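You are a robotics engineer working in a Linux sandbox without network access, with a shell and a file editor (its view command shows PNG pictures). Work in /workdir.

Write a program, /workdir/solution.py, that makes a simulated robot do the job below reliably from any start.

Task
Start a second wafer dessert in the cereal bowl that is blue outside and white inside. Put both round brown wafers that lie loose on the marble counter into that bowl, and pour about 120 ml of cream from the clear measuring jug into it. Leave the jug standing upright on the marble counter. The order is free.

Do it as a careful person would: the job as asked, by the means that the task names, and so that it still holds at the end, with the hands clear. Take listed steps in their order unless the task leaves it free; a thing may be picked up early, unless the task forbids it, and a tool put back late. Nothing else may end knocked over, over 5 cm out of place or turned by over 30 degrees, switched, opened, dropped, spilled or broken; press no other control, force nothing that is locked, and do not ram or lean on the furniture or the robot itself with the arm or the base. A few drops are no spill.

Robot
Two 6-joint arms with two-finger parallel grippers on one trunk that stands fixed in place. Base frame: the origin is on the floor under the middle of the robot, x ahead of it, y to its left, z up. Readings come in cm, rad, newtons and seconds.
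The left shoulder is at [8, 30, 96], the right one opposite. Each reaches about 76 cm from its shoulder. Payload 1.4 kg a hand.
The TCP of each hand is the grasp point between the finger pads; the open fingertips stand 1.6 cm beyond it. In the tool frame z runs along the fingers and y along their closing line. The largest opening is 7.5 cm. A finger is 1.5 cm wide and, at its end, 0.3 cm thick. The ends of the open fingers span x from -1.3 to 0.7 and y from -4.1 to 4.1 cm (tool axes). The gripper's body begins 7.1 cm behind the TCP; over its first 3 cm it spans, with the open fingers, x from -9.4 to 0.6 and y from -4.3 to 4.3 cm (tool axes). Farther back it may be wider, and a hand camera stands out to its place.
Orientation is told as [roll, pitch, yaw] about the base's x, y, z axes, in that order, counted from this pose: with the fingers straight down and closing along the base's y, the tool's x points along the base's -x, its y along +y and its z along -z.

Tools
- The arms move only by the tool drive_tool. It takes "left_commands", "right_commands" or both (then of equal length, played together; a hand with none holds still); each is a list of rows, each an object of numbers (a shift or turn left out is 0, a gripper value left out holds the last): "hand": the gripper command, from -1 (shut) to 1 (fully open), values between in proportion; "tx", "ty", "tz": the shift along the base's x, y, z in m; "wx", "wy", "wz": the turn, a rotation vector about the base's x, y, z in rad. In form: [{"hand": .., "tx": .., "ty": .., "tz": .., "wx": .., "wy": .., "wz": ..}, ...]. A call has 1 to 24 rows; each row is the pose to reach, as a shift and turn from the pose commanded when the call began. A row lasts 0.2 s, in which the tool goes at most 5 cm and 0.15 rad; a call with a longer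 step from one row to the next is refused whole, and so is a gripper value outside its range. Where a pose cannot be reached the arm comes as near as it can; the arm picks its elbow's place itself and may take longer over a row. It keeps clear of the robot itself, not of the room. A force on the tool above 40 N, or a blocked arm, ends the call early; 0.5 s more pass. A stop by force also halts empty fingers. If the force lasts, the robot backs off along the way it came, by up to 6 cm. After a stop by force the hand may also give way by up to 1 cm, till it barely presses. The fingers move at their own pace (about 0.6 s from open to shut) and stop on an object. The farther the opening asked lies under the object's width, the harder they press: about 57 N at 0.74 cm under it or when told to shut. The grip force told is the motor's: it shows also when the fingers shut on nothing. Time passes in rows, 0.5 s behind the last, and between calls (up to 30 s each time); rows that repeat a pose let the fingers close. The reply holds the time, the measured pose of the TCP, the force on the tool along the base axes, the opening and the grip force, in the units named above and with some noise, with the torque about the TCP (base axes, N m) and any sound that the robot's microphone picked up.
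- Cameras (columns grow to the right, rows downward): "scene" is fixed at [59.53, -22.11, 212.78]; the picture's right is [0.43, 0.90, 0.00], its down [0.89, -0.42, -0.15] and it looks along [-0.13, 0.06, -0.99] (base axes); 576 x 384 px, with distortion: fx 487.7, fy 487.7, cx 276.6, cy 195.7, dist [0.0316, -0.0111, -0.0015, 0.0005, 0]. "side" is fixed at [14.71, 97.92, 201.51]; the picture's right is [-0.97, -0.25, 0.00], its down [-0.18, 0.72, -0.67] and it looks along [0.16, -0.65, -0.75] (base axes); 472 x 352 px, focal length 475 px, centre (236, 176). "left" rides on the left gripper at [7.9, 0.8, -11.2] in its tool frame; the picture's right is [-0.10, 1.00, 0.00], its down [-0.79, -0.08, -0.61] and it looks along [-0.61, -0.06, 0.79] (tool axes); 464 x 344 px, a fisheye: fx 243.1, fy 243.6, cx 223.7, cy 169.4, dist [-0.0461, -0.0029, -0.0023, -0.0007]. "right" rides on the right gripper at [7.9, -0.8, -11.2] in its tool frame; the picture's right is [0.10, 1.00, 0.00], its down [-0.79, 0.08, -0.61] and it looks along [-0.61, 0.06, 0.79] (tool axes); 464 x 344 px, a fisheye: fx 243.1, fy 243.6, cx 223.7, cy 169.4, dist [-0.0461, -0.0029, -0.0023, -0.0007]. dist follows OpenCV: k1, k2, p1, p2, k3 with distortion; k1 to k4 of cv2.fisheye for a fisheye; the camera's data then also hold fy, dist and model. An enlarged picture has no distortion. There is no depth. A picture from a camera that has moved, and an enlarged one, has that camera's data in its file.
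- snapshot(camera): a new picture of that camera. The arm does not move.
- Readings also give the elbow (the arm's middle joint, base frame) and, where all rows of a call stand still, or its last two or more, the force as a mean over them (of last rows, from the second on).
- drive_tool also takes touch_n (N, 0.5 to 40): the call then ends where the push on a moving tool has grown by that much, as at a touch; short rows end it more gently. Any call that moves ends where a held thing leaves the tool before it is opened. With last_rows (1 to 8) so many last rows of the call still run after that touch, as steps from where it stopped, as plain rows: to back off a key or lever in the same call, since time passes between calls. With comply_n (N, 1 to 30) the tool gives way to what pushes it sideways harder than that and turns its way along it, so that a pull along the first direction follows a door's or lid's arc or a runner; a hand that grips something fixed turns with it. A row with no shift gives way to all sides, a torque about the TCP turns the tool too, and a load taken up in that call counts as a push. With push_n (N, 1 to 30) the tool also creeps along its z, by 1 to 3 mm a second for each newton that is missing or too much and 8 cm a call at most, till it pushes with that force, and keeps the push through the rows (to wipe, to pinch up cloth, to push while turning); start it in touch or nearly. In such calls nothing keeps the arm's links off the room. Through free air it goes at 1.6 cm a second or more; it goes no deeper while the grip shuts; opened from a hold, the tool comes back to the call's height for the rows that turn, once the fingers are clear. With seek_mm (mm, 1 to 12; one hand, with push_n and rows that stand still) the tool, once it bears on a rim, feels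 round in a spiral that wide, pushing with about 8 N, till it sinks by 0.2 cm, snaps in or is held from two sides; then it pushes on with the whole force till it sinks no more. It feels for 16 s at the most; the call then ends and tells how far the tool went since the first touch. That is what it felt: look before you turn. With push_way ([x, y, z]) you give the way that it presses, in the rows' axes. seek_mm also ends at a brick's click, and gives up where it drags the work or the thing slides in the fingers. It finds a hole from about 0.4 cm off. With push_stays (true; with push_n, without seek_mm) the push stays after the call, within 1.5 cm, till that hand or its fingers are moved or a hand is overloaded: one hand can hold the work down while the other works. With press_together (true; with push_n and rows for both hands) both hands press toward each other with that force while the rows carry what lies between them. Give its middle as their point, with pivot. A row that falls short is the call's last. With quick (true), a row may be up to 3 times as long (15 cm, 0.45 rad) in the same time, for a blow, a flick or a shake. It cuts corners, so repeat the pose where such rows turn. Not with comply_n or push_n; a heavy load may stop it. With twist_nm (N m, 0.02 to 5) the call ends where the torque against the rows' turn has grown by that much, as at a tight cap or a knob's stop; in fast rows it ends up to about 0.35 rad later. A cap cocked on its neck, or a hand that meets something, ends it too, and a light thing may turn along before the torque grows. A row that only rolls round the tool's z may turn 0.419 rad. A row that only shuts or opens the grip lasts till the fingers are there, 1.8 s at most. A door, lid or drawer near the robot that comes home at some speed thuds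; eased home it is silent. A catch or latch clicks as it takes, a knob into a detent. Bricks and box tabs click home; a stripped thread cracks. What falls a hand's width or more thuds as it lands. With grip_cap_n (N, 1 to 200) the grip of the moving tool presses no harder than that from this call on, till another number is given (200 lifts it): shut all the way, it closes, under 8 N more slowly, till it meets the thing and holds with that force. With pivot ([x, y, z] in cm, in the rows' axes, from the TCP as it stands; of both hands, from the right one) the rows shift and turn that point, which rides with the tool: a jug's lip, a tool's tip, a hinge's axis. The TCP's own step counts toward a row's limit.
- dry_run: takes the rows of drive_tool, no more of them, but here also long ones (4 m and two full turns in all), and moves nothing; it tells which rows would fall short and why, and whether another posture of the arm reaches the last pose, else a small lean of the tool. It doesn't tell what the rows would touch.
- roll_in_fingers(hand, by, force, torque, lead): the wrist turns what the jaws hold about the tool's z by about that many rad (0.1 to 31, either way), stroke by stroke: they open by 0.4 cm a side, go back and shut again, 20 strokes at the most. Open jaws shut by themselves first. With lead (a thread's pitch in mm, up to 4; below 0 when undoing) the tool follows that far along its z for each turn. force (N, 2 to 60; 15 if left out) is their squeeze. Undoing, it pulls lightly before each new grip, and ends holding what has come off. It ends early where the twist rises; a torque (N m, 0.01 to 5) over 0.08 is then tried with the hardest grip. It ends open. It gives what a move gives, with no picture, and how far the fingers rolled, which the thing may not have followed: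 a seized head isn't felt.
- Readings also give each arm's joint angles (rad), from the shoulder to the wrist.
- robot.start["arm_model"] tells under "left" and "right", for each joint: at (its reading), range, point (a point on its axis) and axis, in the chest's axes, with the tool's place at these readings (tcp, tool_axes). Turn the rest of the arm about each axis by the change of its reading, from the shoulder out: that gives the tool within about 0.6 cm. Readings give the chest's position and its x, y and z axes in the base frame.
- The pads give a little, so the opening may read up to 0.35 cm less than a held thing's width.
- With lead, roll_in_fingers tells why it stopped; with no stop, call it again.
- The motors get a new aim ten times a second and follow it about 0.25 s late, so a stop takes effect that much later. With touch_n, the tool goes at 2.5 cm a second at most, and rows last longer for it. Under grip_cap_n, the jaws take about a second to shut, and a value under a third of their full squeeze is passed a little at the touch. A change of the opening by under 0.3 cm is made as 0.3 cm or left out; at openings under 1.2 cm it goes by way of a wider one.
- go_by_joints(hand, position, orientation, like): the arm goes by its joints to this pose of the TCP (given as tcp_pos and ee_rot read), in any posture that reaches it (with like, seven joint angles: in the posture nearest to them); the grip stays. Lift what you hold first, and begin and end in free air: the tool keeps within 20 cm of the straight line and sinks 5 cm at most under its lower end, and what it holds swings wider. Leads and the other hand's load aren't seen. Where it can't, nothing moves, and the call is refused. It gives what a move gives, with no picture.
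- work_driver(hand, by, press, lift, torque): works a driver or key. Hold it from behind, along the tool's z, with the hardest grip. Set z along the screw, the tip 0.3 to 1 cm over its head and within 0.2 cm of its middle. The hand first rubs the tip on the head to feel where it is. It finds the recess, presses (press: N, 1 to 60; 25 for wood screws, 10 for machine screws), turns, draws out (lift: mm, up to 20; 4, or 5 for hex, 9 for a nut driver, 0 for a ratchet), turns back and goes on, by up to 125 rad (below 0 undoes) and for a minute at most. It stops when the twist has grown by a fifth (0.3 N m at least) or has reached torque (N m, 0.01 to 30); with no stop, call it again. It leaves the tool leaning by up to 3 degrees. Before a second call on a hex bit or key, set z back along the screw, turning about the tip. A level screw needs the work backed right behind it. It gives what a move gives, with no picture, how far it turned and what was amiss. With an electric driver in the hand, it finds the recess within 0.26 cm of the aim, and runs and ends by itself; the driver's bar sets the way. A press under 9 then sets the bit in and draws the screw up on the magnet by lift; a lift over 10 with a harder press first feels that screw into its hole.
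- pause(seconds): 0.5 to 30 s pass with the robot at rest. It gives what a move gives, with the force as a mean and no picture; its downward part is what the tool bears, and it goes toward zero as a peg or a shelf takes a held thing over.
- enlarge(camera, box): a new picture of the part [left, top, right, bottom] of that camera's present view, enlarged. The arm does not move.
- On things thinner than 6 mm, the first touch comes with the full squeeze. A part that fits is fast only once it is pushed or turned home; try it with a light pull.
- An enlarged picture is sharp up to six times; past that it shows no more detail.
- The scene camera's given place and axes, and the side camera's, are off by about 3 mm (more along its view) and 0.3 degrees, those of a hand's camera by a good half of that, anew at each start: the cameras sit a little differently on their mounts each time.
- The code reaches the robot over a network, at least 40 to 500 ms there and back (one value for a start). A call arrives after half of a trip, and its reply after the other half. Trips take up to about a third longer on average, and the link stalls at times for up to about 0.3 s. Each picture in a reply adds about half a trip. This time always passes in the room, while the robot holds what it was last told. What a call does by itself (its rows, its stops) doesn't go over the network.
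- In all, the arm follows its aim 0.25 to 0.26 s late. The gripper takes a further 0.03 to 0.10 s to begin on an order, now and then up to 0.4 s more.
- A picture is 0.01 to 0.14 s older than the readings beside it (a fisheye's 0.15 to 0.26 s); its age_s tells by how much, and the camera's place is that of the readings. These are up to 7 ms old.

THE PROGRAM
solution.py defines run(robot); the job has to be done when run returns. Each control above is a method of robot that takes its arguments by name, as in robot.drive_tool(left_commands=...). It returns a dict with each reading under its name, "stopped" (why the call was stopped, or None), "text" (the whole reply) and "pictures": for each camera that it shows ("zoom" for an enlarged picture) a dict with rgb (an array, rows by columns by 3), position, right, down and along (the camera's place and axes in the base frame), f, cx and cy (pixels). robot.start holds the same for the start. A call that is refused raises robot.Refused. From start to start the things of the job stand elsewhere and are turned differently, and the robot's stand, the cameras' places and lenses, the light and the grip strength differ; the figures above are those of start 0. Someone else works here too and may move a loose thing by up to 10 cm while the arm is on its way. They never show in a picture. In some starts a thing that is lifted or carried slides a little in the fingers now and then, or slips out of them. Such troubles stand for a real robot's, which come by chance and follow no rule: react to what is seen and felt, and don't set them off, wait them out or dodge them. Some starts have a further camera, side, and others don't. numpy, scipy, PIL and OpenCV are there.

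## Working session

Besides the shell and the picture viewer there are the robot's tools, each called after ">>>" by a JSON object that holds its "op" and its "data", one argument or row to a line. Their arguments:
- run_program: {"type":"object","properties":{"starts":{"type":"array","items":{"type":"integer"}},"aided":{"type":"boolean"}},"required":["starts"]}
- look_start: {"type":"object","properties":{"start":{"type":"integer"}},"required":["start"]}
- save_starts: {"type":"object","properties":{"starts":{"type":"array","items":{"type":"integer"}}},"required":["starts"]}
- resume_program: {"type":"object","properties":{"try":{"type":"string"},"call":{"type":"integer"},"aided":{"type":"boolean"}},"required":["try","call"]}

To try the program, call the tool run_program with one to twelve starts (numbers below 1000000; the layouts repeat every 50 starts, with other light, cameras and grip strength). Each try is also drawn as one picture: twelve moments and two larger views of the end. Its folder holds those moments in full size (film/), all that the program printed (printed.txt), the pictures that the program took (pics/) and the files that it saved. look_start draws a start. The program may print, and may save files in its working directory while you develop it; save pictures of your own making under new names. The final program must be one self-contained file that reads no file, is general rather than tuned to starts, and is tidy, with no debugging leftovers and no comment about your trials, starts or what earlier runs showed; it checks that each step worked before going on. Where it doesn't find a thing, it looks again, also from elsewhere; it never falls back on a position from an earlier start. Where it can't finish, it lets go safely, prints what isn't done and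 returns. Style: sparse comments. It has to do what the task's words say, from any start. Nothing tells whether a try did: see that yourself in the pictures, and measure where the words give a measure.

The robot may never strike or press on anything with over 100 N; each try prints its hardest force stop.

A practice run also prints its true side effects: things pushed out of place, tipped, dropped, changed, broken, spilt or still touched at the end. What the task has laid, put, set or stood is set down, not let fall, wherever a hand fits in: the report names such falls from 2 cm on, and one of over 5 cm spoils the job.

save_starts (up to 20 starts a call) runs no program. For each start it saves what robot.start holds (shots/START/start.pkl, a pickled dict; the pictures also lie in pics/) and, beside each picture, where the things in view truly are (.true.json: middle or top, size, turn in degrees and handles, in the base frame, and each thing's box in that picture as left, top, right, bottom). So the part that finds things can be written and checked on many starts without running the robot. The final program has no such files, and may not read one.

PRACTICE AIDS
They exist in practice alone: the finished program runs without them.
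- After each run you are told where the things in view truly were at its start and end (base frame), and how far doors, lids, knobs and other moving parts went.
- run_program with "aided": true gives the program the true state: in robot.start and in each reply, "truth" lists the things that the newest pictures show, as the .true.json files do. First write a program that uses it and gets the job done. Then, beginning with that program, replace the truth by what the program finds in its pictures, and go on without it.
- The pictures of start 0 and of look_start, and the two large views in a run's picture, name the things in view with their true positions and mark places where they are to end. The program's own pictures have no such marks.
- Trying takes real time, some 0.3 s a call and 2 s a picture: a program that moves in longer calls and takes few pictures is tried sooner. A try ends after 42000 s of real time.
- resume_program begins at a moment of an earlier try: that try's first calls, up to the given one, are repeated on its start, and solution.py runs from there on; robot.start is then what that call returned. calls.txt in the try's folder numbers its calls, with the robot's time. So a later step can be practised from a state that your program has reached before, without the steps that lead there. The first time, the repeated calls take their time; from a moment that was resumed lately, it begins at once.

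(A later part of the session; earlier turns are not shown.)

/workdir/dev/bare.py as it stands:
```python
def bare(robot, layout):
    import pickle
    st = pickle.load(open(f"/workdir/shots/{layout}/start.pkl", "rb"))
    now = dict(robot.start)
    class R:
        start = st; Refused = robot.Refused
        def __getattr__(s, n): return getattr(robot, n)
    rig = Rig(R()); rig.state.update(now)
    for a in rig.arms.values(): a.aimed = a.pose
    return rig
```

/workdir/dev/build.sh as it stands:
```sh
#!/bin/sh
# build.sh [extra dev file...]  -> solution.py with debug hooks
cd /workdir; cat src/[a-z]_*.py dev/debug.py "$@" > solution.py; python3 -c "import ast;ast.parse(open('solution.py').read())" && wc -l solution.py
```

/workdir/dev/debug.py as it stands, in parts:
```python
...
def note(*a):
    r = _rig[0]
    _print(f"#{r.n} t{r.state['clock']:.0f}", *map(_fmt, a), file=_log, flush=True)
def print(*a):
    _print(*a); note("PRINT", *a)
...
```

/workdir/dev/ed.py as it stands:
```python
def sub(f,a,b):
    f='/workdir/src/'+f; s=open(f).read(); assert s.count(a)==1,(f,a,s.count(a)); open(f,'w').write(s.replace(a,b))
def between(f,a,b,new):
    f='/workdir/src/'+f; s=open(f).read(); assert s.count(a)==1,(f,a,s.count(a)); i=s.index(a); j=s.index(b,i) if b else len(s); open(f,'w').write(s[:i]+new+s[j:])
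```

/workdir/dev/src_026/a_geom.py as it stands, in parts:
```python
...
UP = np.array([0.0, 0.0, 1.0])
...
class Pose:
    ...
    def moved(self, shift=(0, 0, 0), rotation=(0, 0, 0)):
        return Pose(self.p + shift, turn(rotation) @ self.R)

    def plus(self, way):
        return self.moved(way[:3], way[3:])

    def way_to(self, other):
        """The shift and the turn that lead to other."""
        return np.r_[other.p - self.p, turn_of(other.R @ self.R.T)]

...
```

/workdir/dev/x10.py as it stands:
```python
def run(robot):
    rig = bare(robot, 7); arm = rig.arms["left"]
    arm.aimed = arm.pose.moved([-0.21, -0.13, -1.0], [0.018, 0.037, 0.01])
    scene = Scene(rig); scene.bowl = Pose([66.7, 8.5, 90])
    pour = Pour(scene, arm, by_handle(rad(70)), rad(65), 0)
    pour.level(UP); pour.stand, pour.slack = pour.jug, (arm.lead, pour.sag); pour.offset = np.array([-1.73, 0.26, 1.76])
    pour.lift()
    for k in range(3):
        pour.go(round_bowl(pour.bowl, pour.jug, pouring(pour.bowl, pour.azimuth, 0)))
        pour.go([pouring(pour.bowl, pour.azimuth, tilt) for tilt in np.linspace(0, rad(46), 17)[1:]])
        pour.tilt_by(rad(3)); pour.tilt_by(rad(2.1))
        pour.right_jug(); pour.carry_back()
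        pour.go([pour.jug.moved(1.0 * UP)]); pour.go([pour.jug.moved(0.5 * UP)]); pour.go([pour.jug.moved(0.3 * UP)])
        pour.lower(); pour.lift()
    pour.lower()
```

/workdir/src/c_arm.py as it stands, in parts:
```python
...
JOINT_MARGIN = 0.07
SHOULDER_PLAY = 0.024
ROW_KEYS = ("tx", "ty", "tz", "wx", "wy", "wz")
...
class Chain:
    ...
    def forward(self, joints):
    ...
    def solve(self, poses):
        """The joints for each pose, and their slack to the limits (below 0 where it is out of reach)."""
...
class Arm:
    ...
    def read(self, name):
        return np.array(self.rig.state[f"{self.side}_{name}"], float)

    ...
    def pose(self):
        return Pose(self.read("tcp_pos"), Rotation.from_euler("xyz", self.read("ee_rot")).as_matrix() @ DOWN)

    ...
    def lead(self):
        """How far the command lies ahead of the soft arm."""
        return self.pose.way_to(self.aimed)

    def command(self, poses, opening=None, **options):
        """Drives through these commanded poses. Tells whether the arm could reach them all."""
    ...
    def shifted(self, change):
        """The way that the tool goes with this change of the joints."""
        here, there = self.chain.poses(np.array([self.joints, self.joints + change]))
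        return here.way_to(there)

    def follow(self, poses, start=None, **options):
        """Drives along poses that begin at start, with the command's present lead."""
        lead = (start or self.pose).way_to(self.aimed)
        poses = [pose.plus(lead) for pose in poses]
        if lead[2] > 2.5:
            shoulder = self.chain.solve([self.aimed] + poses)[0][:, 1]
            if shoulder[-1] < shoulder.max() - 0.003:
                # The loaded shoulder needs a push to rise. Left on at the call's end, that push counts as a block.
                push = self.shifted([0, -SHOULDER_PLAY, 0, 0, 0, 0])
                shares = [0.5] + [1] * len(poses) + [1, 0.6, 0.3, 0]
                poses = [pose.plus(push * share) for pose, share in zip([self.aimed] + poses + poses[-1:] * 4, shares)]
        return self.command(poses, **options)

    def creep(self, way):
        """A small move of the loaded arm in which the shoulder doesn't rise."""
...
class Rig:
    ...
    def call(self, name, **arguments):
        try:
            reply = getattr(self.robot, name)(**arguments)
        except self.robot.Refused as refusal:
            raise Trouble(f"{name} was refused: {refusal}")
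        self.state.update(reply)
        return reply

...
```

```bash
cd /workdir; cut -c1-200 runs/030_start7/log.txt | grep -v "TRUE\| grip \| down "
```

```text
#1 t185 go [-0.32  0.3  -2.35] [1.81 3.79 0.37] 0.96 [ 0.11 -0.43  1.35] dq[ -4 -29   4] q2 0.852
#2 t186 go [-0.49  0.38 -2.12] [2.6 4.2 0.6] 0.96 [ 0.6  -0.81  3.48] dq[-19 -34 -49] q2 0.852
#3 t189 go [-0.23  0.08 -1.08] [1.59 2.49 0.59] 0.96 [ 0.83 -0.89  4.56] dq[-26 -30 -88] q2 0.850
#4 t191 go [-0.09 -0.08 -0.46] [ 0.57  0.8  -0.35] 0.96 [ 0.92 -0.81  5.02] dq[ -32  -24 -107] q2 0.848
#5 t193 go [ 0.15 -0.2  -0.75] [ 0.05  0.22 -0.08] 0.96 [ 0.77 -0.61  5.77] dq[-43 -30 -93] q2 0.848
#6 t196 go [ 0.07  0.07 -0.04] [-0.25 -0.42 -0.57] 0.96 [ 0.69 -0.68  5.81] dq[-44 -24 -97] q2 0.731
#7 t199 go [-0.06 -0.08 -0.04] [-0.25 -0.5  -0.16] 0.96 [ 0.75 -0.59  5.84] dq[-39 -28 -94] q2 0.665
#8 t202 go [ 0.16 -0.14  0.49] [-0.52 -1.15 -0.42] 0.96 [ 0.59 -0.45  5.35] dq[-36 -22 -90] q2 0.656
#9 t205 go [-0.19 -0.02  0.82] [-1.03 -1.36 -0.67] 0.96 [ 0.78 -0.44  4.53] dq[-14 -49 -62] q2 0.674
#10 t206 go [ 0.12 -0.18  0.55] [-0.67 -0.72 -0.18] 0.96 [ 0.65 -0.26  3.98] dq[-14 -42 -53] q2 0.733
#11 t210 go [ 0.02 -0.43 -1.29] [0.99 0.84 0.34] 0.96 [0.64 0.18 5.27] dq[-41 -31 -57] q2 0.700
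#12 t213 go [ 0.17 -0.02 -0.35] [0.36 0.86 0.4 ] 0.96 [0.47 0.2  5.62] dq[-41 -31 -70] q2 0.628
#13 t216 go [ 0.3  -0.04  0.27] [-0.12  0.2   0.33] 0.96 [0.17 0.24 5.34] dq[-42 -18 -83] q2 0.586
#14 t220 go [ 0.08 -0.02  0.16] [ 0.1  -0.01  0.33] 0.96 [0.09 0.25 5.18] dq[-36 -20 -87] q2 0.552
#15 t222 go [ 0.09  0.08 -0.13] [-0.05  0.11  0.26] 0.96 [0.   0.17 5.31] dq[-34 -28 -82] q2 0.545
#16 t223 TEXT 2 stopped stops so far: 1 | stopped in row 2 (left hand): the arm was blocked; the commanded pose is now the measured one
```

```bash
cd /workdir; for r in runs/01[3-7]* runs/026*; do [ -f $r/log.txt ] || continue; echo "$r U0: $(grep -o 'U0 [0-9.]*' $r/log.txt | head -1) blocked: $(grep -c blocked $r/log.txt) $(grep 'pour plans' $r/log.txt | tail -1 | cut -c1-10)"; grep " go \[" $r/log.txt | python3 -c "
import sys,re
L=[]
for l in sys.stdin:
    n=[float(x) for x in re.findall(r'-?\d+\.\d*',l.split(' go ')[1])]
    if len(n)>=10: L.append(n[9])
print('   ',' '.join('%.1f'%x for x in L[:45]))"; done; grep -n " go \[\|bar \| P \|U1\|state" runs/026_start4/log.txt | cut -c1-200
```

```text
runs/015_start1 U0:  blocked: 0 
    
runs/016_start2 U0:  blocked: 0 
    
runs/017_start1 U0: U0 412.26 blocked: 0 #94 t137 p
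    1.3 2.1 2.5 3.0 3.2 3.9 4.7 5.1 5.5 5.7 4.7 4.4 4.3 4.0 3.5 3.4 3.9 4.2 4.2 4.4 3.2 2.5 2.1 1.7 1.7 1.4
runs/017_start16 U0: U0 300.83 blocked: 0 #133 t206 
    1.9 2.9 3.7 3.9 3.9 5.1 5.9 6.5 5.1 4.5 4.6 5.0 5.5 4.0 4.6 4.8 4.2 3.9 3.1 1.9 1.3
runs/017_start4 U0: U0 365.57 blocked: 0 #101 t156 
    1.4 3.2 5.0 5.3 6.7 7.2 7.4 7.8 7.8 6.4 5.5 4.8 7.0 7.3 7.5 7.7 7.7 7.8 5.8 4.5 4.1 4.0 5.6 6.0 5.9 4.6 4.1 3.9 4.4
runs/017_start7 U0: U0 289.75 blocked: 20 #408 t624 
    1.1 3.1 4.8 5.7 6.4 1.9 3.1 -0.8 1.3 3.0 3.6 4.0 4.6 4.7 4.0 2.2 1.9 3.8 1.1 1.2 3.0 3.0 2.4 1.8 1.7 2.8 -1.6 0.3 1.8 2.1 3.9 3.8 3.3 1.3 0.9 3.0 2.9 3.1 3.4 3.4 3.2 2.2 2.9 2.5 2.3
runs/026_start4 U0: U0 364.84 blocked: 0 #83 t136 p
    1.5 3.3 5.2 5.2 6.1 6.6 6.1 6.9 7.3 5.9 4.8 4.4 4.5 6.3 6.7 6.9 7.5 7.1 7.1 4.6 3.8 3.9 3.6 5.3 5.3 5.0 4.0 3.8 3.7 4.2
runs/026_start7 U0: U0 288.45 blocked: 10 #312 t509 
    0.9 2.9 4.4 5.8 5.5 6.8 6.0 6.4 4.8 5.8 6.8 2.1 4.1 4.9 4.9 6.1 6.2 4.8 4.7 6.4 2.2 4.2 4.7 5.2 6.3 6.7 7.1 4.4 4.0 5.3 1.4 3.3 4.5 5.1 5.2 6.0 6.0 6.5 6.3 6.0 3.5 3.1 5.3 5.3 5.5
9:#7 t8 state 0 0.00 
35:#38 t59 state 1 0.00 
59:#66 t106 state 2 0.00 
72:#83 t136 state 2 0.00 
82:#93 t155 bar 0.97 50.7 offset [0.28 0.19 0.31] sag [0.77 1.34 0.  ]
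87:#97 t158 go [-0.25  0.11 -2.27] [1.66 2.38 0.15] 0.96 [ 0.11 -0.02  1.48 -0.01 -0.02  0.  ]
89:#98 t159 go [-0.49  0.4  -1.86] [2.35 3.65 0.45] 0.96 [ 0.6  -0.42  3.34 -0.06 -0.08 -0.  ]
90:#99 t160 go [-0.47  0.42 -1.83] [2.24 3.71 0.46] 0.96 [ 1.07 -0.84  5.17 -0.09 -0.15 -0.01]
91:#100 t162 go [-0.44  0.47 -1.83] [2.5  3.49 0.54] 0.96 [ 1.1  -0.99  5.22 -0.11 -0.17 -0.02]
93:#101 t164 go [-0.05  0.03 -1.26] [1.06 1.17 0.3 ] 0.96 [ 1.05 -0.93  6.06 -0.12 -0.18 -0.03]
95:#102 t166 go [-0.01  0.01 -0.61] [ 0.46  0.73 -0.03] 0.96 [ 1.09 -0.96  6.63 -0.12 -0.19 -0.03]
97:#103 t168 go [ 0.13 -0.13  0.52] [-0.3  -0.14  0.09] 0.96 [ 0.99 -0.85  6.09 -0.12 -0.19 -0.03]
100:#105 t171 go [-0.33  0.28 -1.8 ] [ 0.98  1.73 -0.87] 0.96 [ 1.15 -0.99  6.89 -0.12 -0.2  -0.01]
102:#106 t174 go [-0.41  0.16 -1.77] [ 0.91  1.44 -0.51] 0.96 [ 1.24 -0.88  7.32 -0.11 -0.19 -0.01]
104:#107 t177 go [ 0.23 -0.45  1.32] [-1.25 -2.03 -0.44] 0.96 [ 1.02 -0.41  5.87 -0.09 -0.16  0.  ]
106:#108 t180 go [-0.17  0.15  0.17] [-0.63 -0.46 -0.68] 0.96 [ 1.08 -0.45  4.79 -0.06 -0.13  0.01]
108:#109 t184 go [ 0.26 -0.36  0.55] [-1.09 -1.37 -0.33] 0.96 [ 0.83 -0.1   4.42 -0.05 -0.11  0.02]
110:#110 t185 go [-0.13  0.04 -0.03] [-0.27 -0.07 -0.07] 0.96 [ 0.96 -0.14  4.45 -0.04 -0.11  0.02]
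115:#114 t190 go [-0.35  0.05 -4.37] [3.84 3.75 0.4 ] 0.96 [ 0.97  0.17  6.34 -0.06 -0.13  0.01]
117:#115 t194 go [ 0.33 -0.03 -0.35] [0.95 1.14 0.24] 0.96 [ 0.55  0.24  6.66 -0.08 -0.15  0.01]
119:#116 t197 go [ 0.57 -0.25 -0.33] [-0.11  0.69  0.24] 0.96 [ 0.16  0.29  6.91 -0.08 -0.16  0.  ]
121:#117 t200 go [ 0.35  0.02 -0.62] [0.32 0.68 0.31] 0.96 [-0.11  0.18  7.49 -0.09 -0.17 -0.  ]
125:#119 t203 go [ 0.22 -0.16  0.37] [-0.25  0.06 -0.02] 0.96 [-0.28  0.3   7.11 -0.09 -0.17  0.  ]
129:#121 t203 P 49.36 B 0.00 J 0.00 T 0.00 = 0.00 rate 0.00 lip [-0.8  -2.77 13.68] sag [0.68 0.27 0.  ] lead [-0.28  0.3   7.11 -0.09 -0.17  0.  ]
131:#122 t205 go [ 0.18 -0.09  0.06] [-0.11  0.01  0.23] 0.96 [-0.38  0.35  7.06 -0.09 -0.17 -0.  ]
135:#124 t205 P 52.38 B 0.00 J 0.61 T 0.00 = 0.00 rate 0.00 lip [-0.77 -2.7  12.94] sag [0.66 0.5  0.  ] lead [-0.38  0.35  7.06 -0.09 -0.17 -0.  ]
140:#127 t207 P 53.24 B 0.00 J 1.12 T 0.00 = 0.00 rate 0.00 lip [-0.88 -2.43 12.3 ] sag [0.66 0.65 0.  ] lead [-0.45  0.22  7.46 -0.1  -0.17 -0.  ]
144:#130 t209 P 54.41 B 0.00 J 0.44 T 0.00 = 0.00 rate 0.00 lip [-1.06 -2.52 12.05] sag [0.58 0.72 0.  ] lead [-0.41  0.26  7.35 -0.09 -0.17 -0.  ]
149:#133 t211 P 55.45 B nan J -22.72 T 0.00 = -16.04 rate 0.00 lip [-1.09 -2.55 11.87] sag [0.26 0.41 0.  ] lead [-0.33  0.25  7.36 -0.1  -0.17 -0.  ]
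153:#136 t213 P 56.10 B nan J 6.98 T 0.00 = -4.42 rate 0.00 lip [-1.21 -2.54 11.65] sag [0.23 0.66 0.  ] lead [-0.31  0.29  7.32 -0.09 -0.17 -0.01]
158:#139 t215 P 56.92 B nan J -5.67 T 0.00 = -3.69 rate 0.57 lip [-1.   -2.61 11.67] sag [0.1  0.54 0.  ] lead [-0.3   0.31  7.16 -0.09 -0.17 -0.  ]
162:#142 t217 P 57.23 B nan J 15.59 T 0.00 = 13.70 rate 5.46 lip [-1.04 -2.47 11.54] sag [0.11 0.89 0.  ] lead [-0.39  0.3   7.13 -0.1  -0.16 -0.  ]
166:#145 t219 P 58.25 B 81.26 J 20.96 T 25.32 = 18.90 rate 3.37 lip [-0.93 -2.57 11.32] sag [0.32 1.13 0.  ] lead [-0.34  0.39  7.07 -0.09 -0.17 -0.  ]
173:#148 t221 P 58.21 B 75.12 J 38.32 T 31.78 = 38.01 rate 7.33 lip [-1.   -2.48 11.42] sag [0.31 1.45 0.  ] lead [-0.44  0.38  6.95 -0.09 -0.17 -0.  ]
180:#151 t222 P 58.27 B nan J 45.81 T 33.19 = 46.03 rate 5.87 lip [-0.95 -2.3  11.4 ] sag [0.18 1.45 0.  ] lead [-0.44  0.34  6.97 -0.1  -0.16 -0.  ]
189:#154 t224 P 59.67 B 60.71 J 62.64 T 73.51 = 60.44 rate 7.10 lip [-0.88 -2.57 11.32] sag [0.2  1.87 0.  ] lead [-0.5   0.33  6.71 -0.09 -0.16 -0.  ]
198:#157 t226 P 60.23 B 78.16 J 74.35 T 90.53 = 76.11 rate 7.61 lip [-0.94 -2.48 11.27] sag [-0.   2.1  0. ] lead [-0.49  0.33  6.65 -0.09 -0.16 -0.  ]
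204:#160 t228 P 59.59 B 89.24 J 85.70 T 80.30 = 90.41 rate 8.35 lip [-0.91 -2.43 11.39] sag [-0.1   2.26  0.  ] lead [-0.49  0.34  6.65 -0.09 -0.15 -0.  ]
211:#163 t229 P 59.49 B 90.88 J 93.56 T 78.89 = 94.82 rate 6.03 lip [-0.92 -2.42 11.42] sag [-0.17  2.3   0.  ] lead [-0.48  0.35  6.68 -0.09 -0.15 -0.  ]
216:#166 t231 P 60.13 B 101.02 J 101.58 T 97.52 = 100.43 rate 4.24 lip [-0.92 -2.57 11.5 ] sag [-0.2   2.54  0.  ] lead [-0.54  0.32  6.46 -0.08 -0.15 -0.01]
223:#169 t233 P 59.87 B 106.26 J 111.31 T 98.89 = 106.23 rate 3.61 lip [-0.88 -2.53 11.66] sag [-0.23  2.86  0.  ] lead [-0.5   0.31  6.35 -0.09 -0.15 -0.  ]
229:#172 t234 P 59.93 B 108.02 J 115.55 T 106.58 = 109.94 rate 3.32 lip [-0.73 -2.46 11.81] sag [-0.24  3.17  0.  ] lead [-0.56  0.27  6.19 -0.08 -0.14 -0.  ]
235:#175 t236 P 60.04 B 118.85 J 120.69 T 115.15 = 116.80 rate 3.27 lip [-0.76 -2.56 11.83] sag [-0.4   3.47  0.  ] lead [-0.57  0.29  6.14 -0.08 -0.14 -0.  ]
238:#176 t239 go [-0.61  0.43  0.33] [-0.49  0.16 -0.07] 0.96 [ 0.09 -0.17  4.6  -0.06 -0.12  0.  ]
240:#177 t241 go [-0.51  0.16  0.76] [-0.46 -0.48  0.11] 0.96 [ 0.6  -0.32  3.84 -0.05 -0.11 -0.  ]
242:#178 t244 go [-0.21 -0.14 -0.01] [-0.21 -0.13 -0.38] 0.96 [ 0.81 -0.18  3.85 -0.04 -0.11  0.01]
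244:#179 t245 go [0.02 0.06 0.29] [-0.68 -0.27 -0.55] 0.96 [ 0.78 -0.24  3.56 -0.03 -0.1   0.02]
247:#181 t248 go [-0.04 -0.06 -1.78] [1.57 0.97 1.01] 0.96 [ 0.82 -0.18  5.35 -0.06 -0.12 -0.  ]
249:#182 t251 go [-0.64  0.48 -2.1 ] [ 2.64  2.92 -0.32] 0.96 [ 1.11 -0.31  5.27 -0.07 -0.13  0.  ]
251:#183 t254 go [ 0.2  -0.04 -0.08] [0.56 0.68 0.16] 0.96 [ 0.79 -0.18  5.04 -0.07 -0.13 -0.  ]
253:#184 t258 go [-0.29  0.24  1.07] [ 0.01 -0.26  0.46] 0.96 [ 1.15 -0.49  3.97 -0.07 -0.13 -0.01]
255:#185 t260 go [0.11 0.1  0.17] [0.53 0.28 0.73] 0.96 [ 1.04 -0.59  3.8  -0.08 -0.13 -0.02]
257:#186 t261 go [0.09 0.07 0.12] [ 0.04  0.07 -0.06] 0.96 [ 0.95 -0.67  3.69 -0.08 -0.13 -0.02]
260:#188 t263 go [ 0.13 -0.17 -0.56] [-0.01 -0.47 -0.41] 0.96 [ 0.82 -0.49  4.25 -0.08 -0.13 -0.02]
266:#192 t271 U1 248.65 0.29 POURED 116.19
271:#197 t278 state 2 116.80 [116.80 116.19 117.02]
```

```bash
cd /workdir
python3 - <<'EOF'
import sys; sys.path.insert(0,'dev')
from ed import *
sub('c_arm.py','SHOULDER_PLAY = 0.024','SHOULDER_PLAY = 0.038')
between('c_arm.py','''        if lead[2] > 2.5:
''','''        return self.command(poses, **options)

    def creep''','''        if lead[2] > 2.5:
            # The loaded shoulder needs a push to rise. Left on at the call's end, that push may count as a block.
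            shoulder = self.chain.solve([self.aimed] + poses)[0][:, 1]
            push = self.shifted([0, min(0, shoulder[-1] - shoulder.min() - SHOULDER_PLAY), 0, 0, 0, 0])
            shares = [0.5] + [1] * len(poses) + [1, 0.7, 0.35, 0]
            if push.any():
                poses = [pose.plus(push * share) for pose, share in zip([self.aimed] + poses + poses[-1:] * 4, shares)]
''')
EOF
sed -i 's/if push.any():/if push[2] > 0.3:/' src/c_arm.py
sh dev/build.sh dev/bare.py dev/x10.py
```

```text
1513 solution.py
```

>>> {"op": "resume_program", "data": {
  "try": "017_start7",
  "call": 117,
  "aided": true
}}

```text
start 7: the program crashed; ended at 200 s after 7 calls; force stops 0; side effects: jug is still touched; picture: runs/031_start7/film.png
truly, at the start (base frame, cm): vanilla wafer middle [54.5, 23.3, 90.4], turned -16.0 degrees; cereal bowl middle [66.4, 9.4, 93.4], turned 79.0 degrees; vanilla wafer middle [50.7, 6.5, 90.4], turned -9.0 degrees; measuring jug middle [62.2, -18.9, 97.2], turned 28.0 degrees; counter front top [61.0, 5.0, 90.0], turned -90.0 degrees; right dish cupboard door middle [52.4, -21.9, 51.1], turned to 0.0 degrees (shut 0.0, open 108.0); left dish cupboard door middle [52.4, 17.9, 51.1], turned to 0.0 degrees (shut 0.0, open 108.0)
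truly, at the end (base frame, cm): vanilla wafer middle [67.2, 7.5, 91.6], turned -15.0 degrees; cereal bowl middle [66.4, 9.4, 93.4], turned 79.0 degrees; vanilla wafer middle [68.3, 8.8, 91.2], turned 27.0 degrees; measuring jug middle [57.1, -12.1, 97.6], turned -147.0 degrees; counter front top [61.0, 5.0, 90.0], turned -90.0 degrees; banana slice middle [88.5, -4.8, 93.7], turned 74.0 degrees; banana slice middle [89.7, -1.9, 93.4], turned -38.0 degrees; banana slice middle [91.6, -7.6, 93.9], turned -150.0 degrees; banana slice middle [91.6, -4.6, 93.1], turned 46.0 degrees; banana slice middle [91.7, 0.2, 93.1], turned -120.0 degrees
truly, parts that move: right dish cupboard door turns from 0 (shut) to 108 (open) degrees: 0 at the start, 0 to 0 on the way, 0 at the end; left dish cupboard door turns from 0 (shut) to 108 (open) degrees: 0 at the start, 0 to 0 on the way, 0 at the end
Traceback (most recent call last):
  File "solution.py", line 1507, in run
    pour.go(round_bowl(pour.bowl, pour.jug, pouring(pour.bowl, pour.azimuth, 0)))
    ~~~~~~~^^^^^^^^^^^^^^^^^^^^^^^^^^^^^^^^^^^^^^^^^^^^^^^^^^^^^^^^^^^^^^^^^^^^^^
  File "solution.py", line 1188, in go
    self.arm.glide(*stops, step=1.0, swing=swing)
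    ~~~~~~~~~~~~~~^^^^^^^^^^^^^^^^^^^^^^^^^^^^^^^
  File "solution.py", line 691, in glide
    return self.follow([pose for a, b in zip((self.pose,) + goals, goals) for pose in line(a, b, step, swing)])
           ~~~~~~~~~~~^^^^^^^^^^^^^^^^^^^^^^^^^^^^^^^^^^^^^^^^^^^^^^^^^^^^^^^^^^^^^^^^^^^^^^^^^^^^^^^^^^^^^^^^^
  File "solution.py", line 682, in follow
    return self.command(poses, **options)
           ~~~~~~~~~~~~^^^^^^^^^^^^^^^^^^
  File "solution.py", line 656, in command
    raise Trouble(f"the move {reply['stopped'].split(';')[0]}")
<run_path>.Trouble: the move stopped in row 13 (left hand): the arm was blocked
```

```bash
cd /workdir; cut -c1-200 runs/031_start7/log.txt | grep -v "TRUE\| grip \| down "
```

```text
#1 t185 go [-0.41  0.33 -2.27] [2.18 3.96 0.33] 0.96 [ 0.2  -0.46  1.27] dq[ -5 -18 -15] q2 0.853
#2 t186 go [-0.42  0.33 -2.14] [2.38 4.06 0.6 ] 0.96 [ 0.62 -0.79  3.41] dq[-22 -25 -60] q2 0.853
#3 t189 go [-0.31  0.1  -1.45] [1.61 2.8  0.41] 0.96 [ 0.93 -0.89  4.86] dq[-29 -35 -89] q2 0.850
#4 t191 go [ 0.12 -0.12 -0.51] [0.43 0.48 0.1 ] 0.96 [ 0.82 -0.77  5.37] dq[-34 -34 -95] q2 0.848
#5 t193 go [ 0.08 -0.18  0.14] [-0.23 -0.09 -0.11] 0.96 [ 0.73 -0.59  5.23] dq[-38 -23 -96] q2 0.843
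#6 t196 go [-0.02  0.14  0.16] [-0.21 -0.57 -0.81] 0.96 [ 0.75 -0.73  5.07] dq[ -34  -17 -106] q2 0.726
#7 t200 TEXT 13 stopped stops so far: 1 | stopped in row 13 (left hand): the arm was blocked; the commanded pose is now the measured one
```

```bash
cd /workdir; cat > dev/x11.py <<'EOF'
def run(robot):
    rig = bare(robot, 7); arm = rig.arms["left"]
    arm.aimed = arm.pose.moved([-0.21, -0.13, -1.0], [0.018, 0.037, 0.01])
    def exact(pose, q):
        q = q.copy()
        for _ in range(8):
            p, R, places, axes = arm.chain.forward(q[None])
            J = np.concatenate([np.cross(axes[0], p[0] - places[0]), axes[0]], -1).T
            q += np.linalg.solve(J, Pose(p[0], R[0]).way_to(pose))
        return q
    S = dict(qc=exact(arm.aimed, arm.joints))
    def now(): return exact(arm.pose, arm.joints)
    def to(*qs, tag=""):
        poses, qc, lag0 = [], S["qc"], S["qc"] - now()
        for q in qs:
            n = max(1, int(np.abs(q - qc).max() / 0.035))
            poses += arm.chain.poses(np.linspace(qc, q, n + 1)[1:]); qc = q
        try:
            arm.command(poses); S["qc"] = qc
            note(tag, "ok", "lead", arm.lead[2], np.round(1000 * (qc - now())).astype(int), "q", np.round(1000 * now()).astype(int), arm.read("ft_force"))
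            return True
        except Trouble as t:
            S["qc"] = qc - np.array([0.003, -0.05, -0.03, -0.088, 0, -0.034]); arm.aimed = arm.chain.poses(S["qc"][None])[0]
            note(tag, "BLOCK", np.round(1000 * now()).astype(int))
            if not S.get("shown"): S["shown"] = 1; note(rig.state["text"])
            return False
    goal = exact(arm.pose.moved(9 * UP), now())
    mid = np.array([0.003, -0.035, -0.028, -0.088, 0, -0.034]); e = np.eye(6)
    def centre():
        for _ in range(4):
            if to(goal + mid - 0.03 * e[1], goal + mid - 0.03 * e[1], goal + mid - 0.015 * e[1], goal + mid, tag="lift"): break
        to(S["qc"], tag="rest")
    centre()
    for k in range(6):
        r = rig.call("snapshot", camera="left"); note("snap", repr(r["clock"]), np.round(1000 * now()).astype(int), arm.read("ft_force"))
    for rep in range(3):
        for name, jig in (("plain", 0 * e[0]), ("j5", 0.02 * e[4]), ("j6", 0.02 * e[5]), ("j1", 0.01 * e[0])):
            for k in range(6):
                q = S["qc"].copy(); q[1] = now()[1] - 0.057
                if not to(q + jig * (-1) ** k, tag=name): break
            centre()
EOF
sh dev/build.sh dev/bare.py dev/x11.py
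```

```text
1539 solution.py
```

>>> {"op": "resume_program", "data": {
  "try": "017_start7",
  "call": 117
}}

```text
start 7: the program crashed; ended at 190 s after 3 calls; force stops 0; side effects: jug is still touched; picture: runs/032_start7/film.png
truly, at the start (base frame, cm): vanilla wafer middle [54.5, 23.3, 90.4], turned -16.0 degrees; cereal bowl middle [66.4, 9.4, 93.4], turned 79.0 degrees; vanilla wafer middle [50.7, 6.5, 90.4], turned -9.0 degrees; measuring jug middle [62.2, -18.9, 97.2], turned 28.0 degrees; counter front top [61.0, 5.0, 90.0], turned -90.0 degrees; right dish cupboard door middle [52.4, -21.9, 51.1], turned to 0.0 degrees (shut 0.0, open 108.0); left dish cupboard door middle [52.4, 17.9, 51.1], turned to 0.0 degrees (shut 0.0, open 108.0)
truly, at the end (base frame, cm): vanilla wafer middle [67.2, 7.5, 91.6], turned -15.0 degrees; cereal bowl middle [66.4, 9.4, 93.4], turned 79.0 degrees; vanilla wafer middle [68.3, 8.8, 91.2], turned 27.0 degrees; measuring jug middle [58.7, -15.8, 106.2], turned -170.0 degrees; counter front top [61.0, 5.0, 90.0], turned -90.0 degrees; banana slice middle [88.5, -4.8, 93.7], turned 74.0 degrees; banana slice middle [91.6, -7.6, 93.9], turned -150.0 degrees; banana slice middle [89.7, -1.9, 93.4], turned -38.0 degrees; banana slice middle [91.6, -4.6, 93.1], turned 46.0 degrees
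truly, parts that move: right dish cupboard door turns from 0 (shut) to 108 (open) degrees: 0 at the start, 0 to 0 on the way, 0 at the end; left dish cupboard door turns from 0 (shut) to 108 (open) degrees: 0 at the start, 0 to 0 on the way, 0 at the end
Traceback (most recent call last):
  File "solution.py", line 1533, in run
    r = rig.call("snapshot", camera="left"); note("snap", repr(r["clock"]), np.round(1000 * now()).astype(int), arm.read("ft_force"))
                                                               ~^^^^^^^^^
KeyError: 'clock'
```

```bash
cd /workdir; cut -c1-260 runs/032_start7/log.txt | grep -v "TRUE\|TEXT"
```

```text
#1 t189 lift ok lead 4.39 [  5 -12 -58 -72   2 -36] q [ 666  970  419  591  859 -247] [ 0.1  0.4 -4.3]
#2 t190 rest ok lead 4.34 [  5 -17 -46 -79   1 -35] q [ 665  975  407  598  860 -248] [ 0.   0.6 -2.5]
```

```bash
cd /workdir; ls; ls dev src; wc -l src/*.py; cat dev/build.sh
```

```text
dev
pics
runs
shots
solution.py
src
start0
dev:
b3.py
bare.py
base.py
bowl1.py
bowl2.py
build.sh
debug.py
e1.py
e2.py
e3.py
e4.py
e5.py
ed.py
f1.py
f2.py
g1.py
g2.py
g3.py
j3.py
jug1.py
jug2.py
k1.py
k2.py
k3.py
m1.png
m2.png
mont.py
o1.py
o1.txt
o2.txt
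p1.py
p2.py
p3.py
pl.py
r1.py
reach.py
sheet.py
src_013
src_014
src_016
src_021
src_026
summ.py
t.py
vis.py
w1.py
w2.py
x1.py
x10.py
x11.py
x2.py
x3.py
x4.py
x5.py
x6.py
x7.py
x8.py
x9.py

src:
a_geom.py
b_things.py
c_arm.py
d_scene.py
e_wafer.py
f_jug.py
g_pour.py
h_job.py
  258 src/a_geom.py
  263 src/b_things.py
  246 src/c_arm.py
   90 src/d_scene.py
  149 src/e_wafer.py
  130 src/f_jug.py
  239 src/g_pour.py
   65 src/h_job.py
 1440 total
#!/bin/sh
# build.sh [extra dev file...]  -> solution.py with debug hooks
cd /workdir; cat src/[a-z]_*.py dev/debug.py "$@" > solution.py; python3 -c "import ast;ast.parse(open('solution.py').read())" && wc -l solution.py
```

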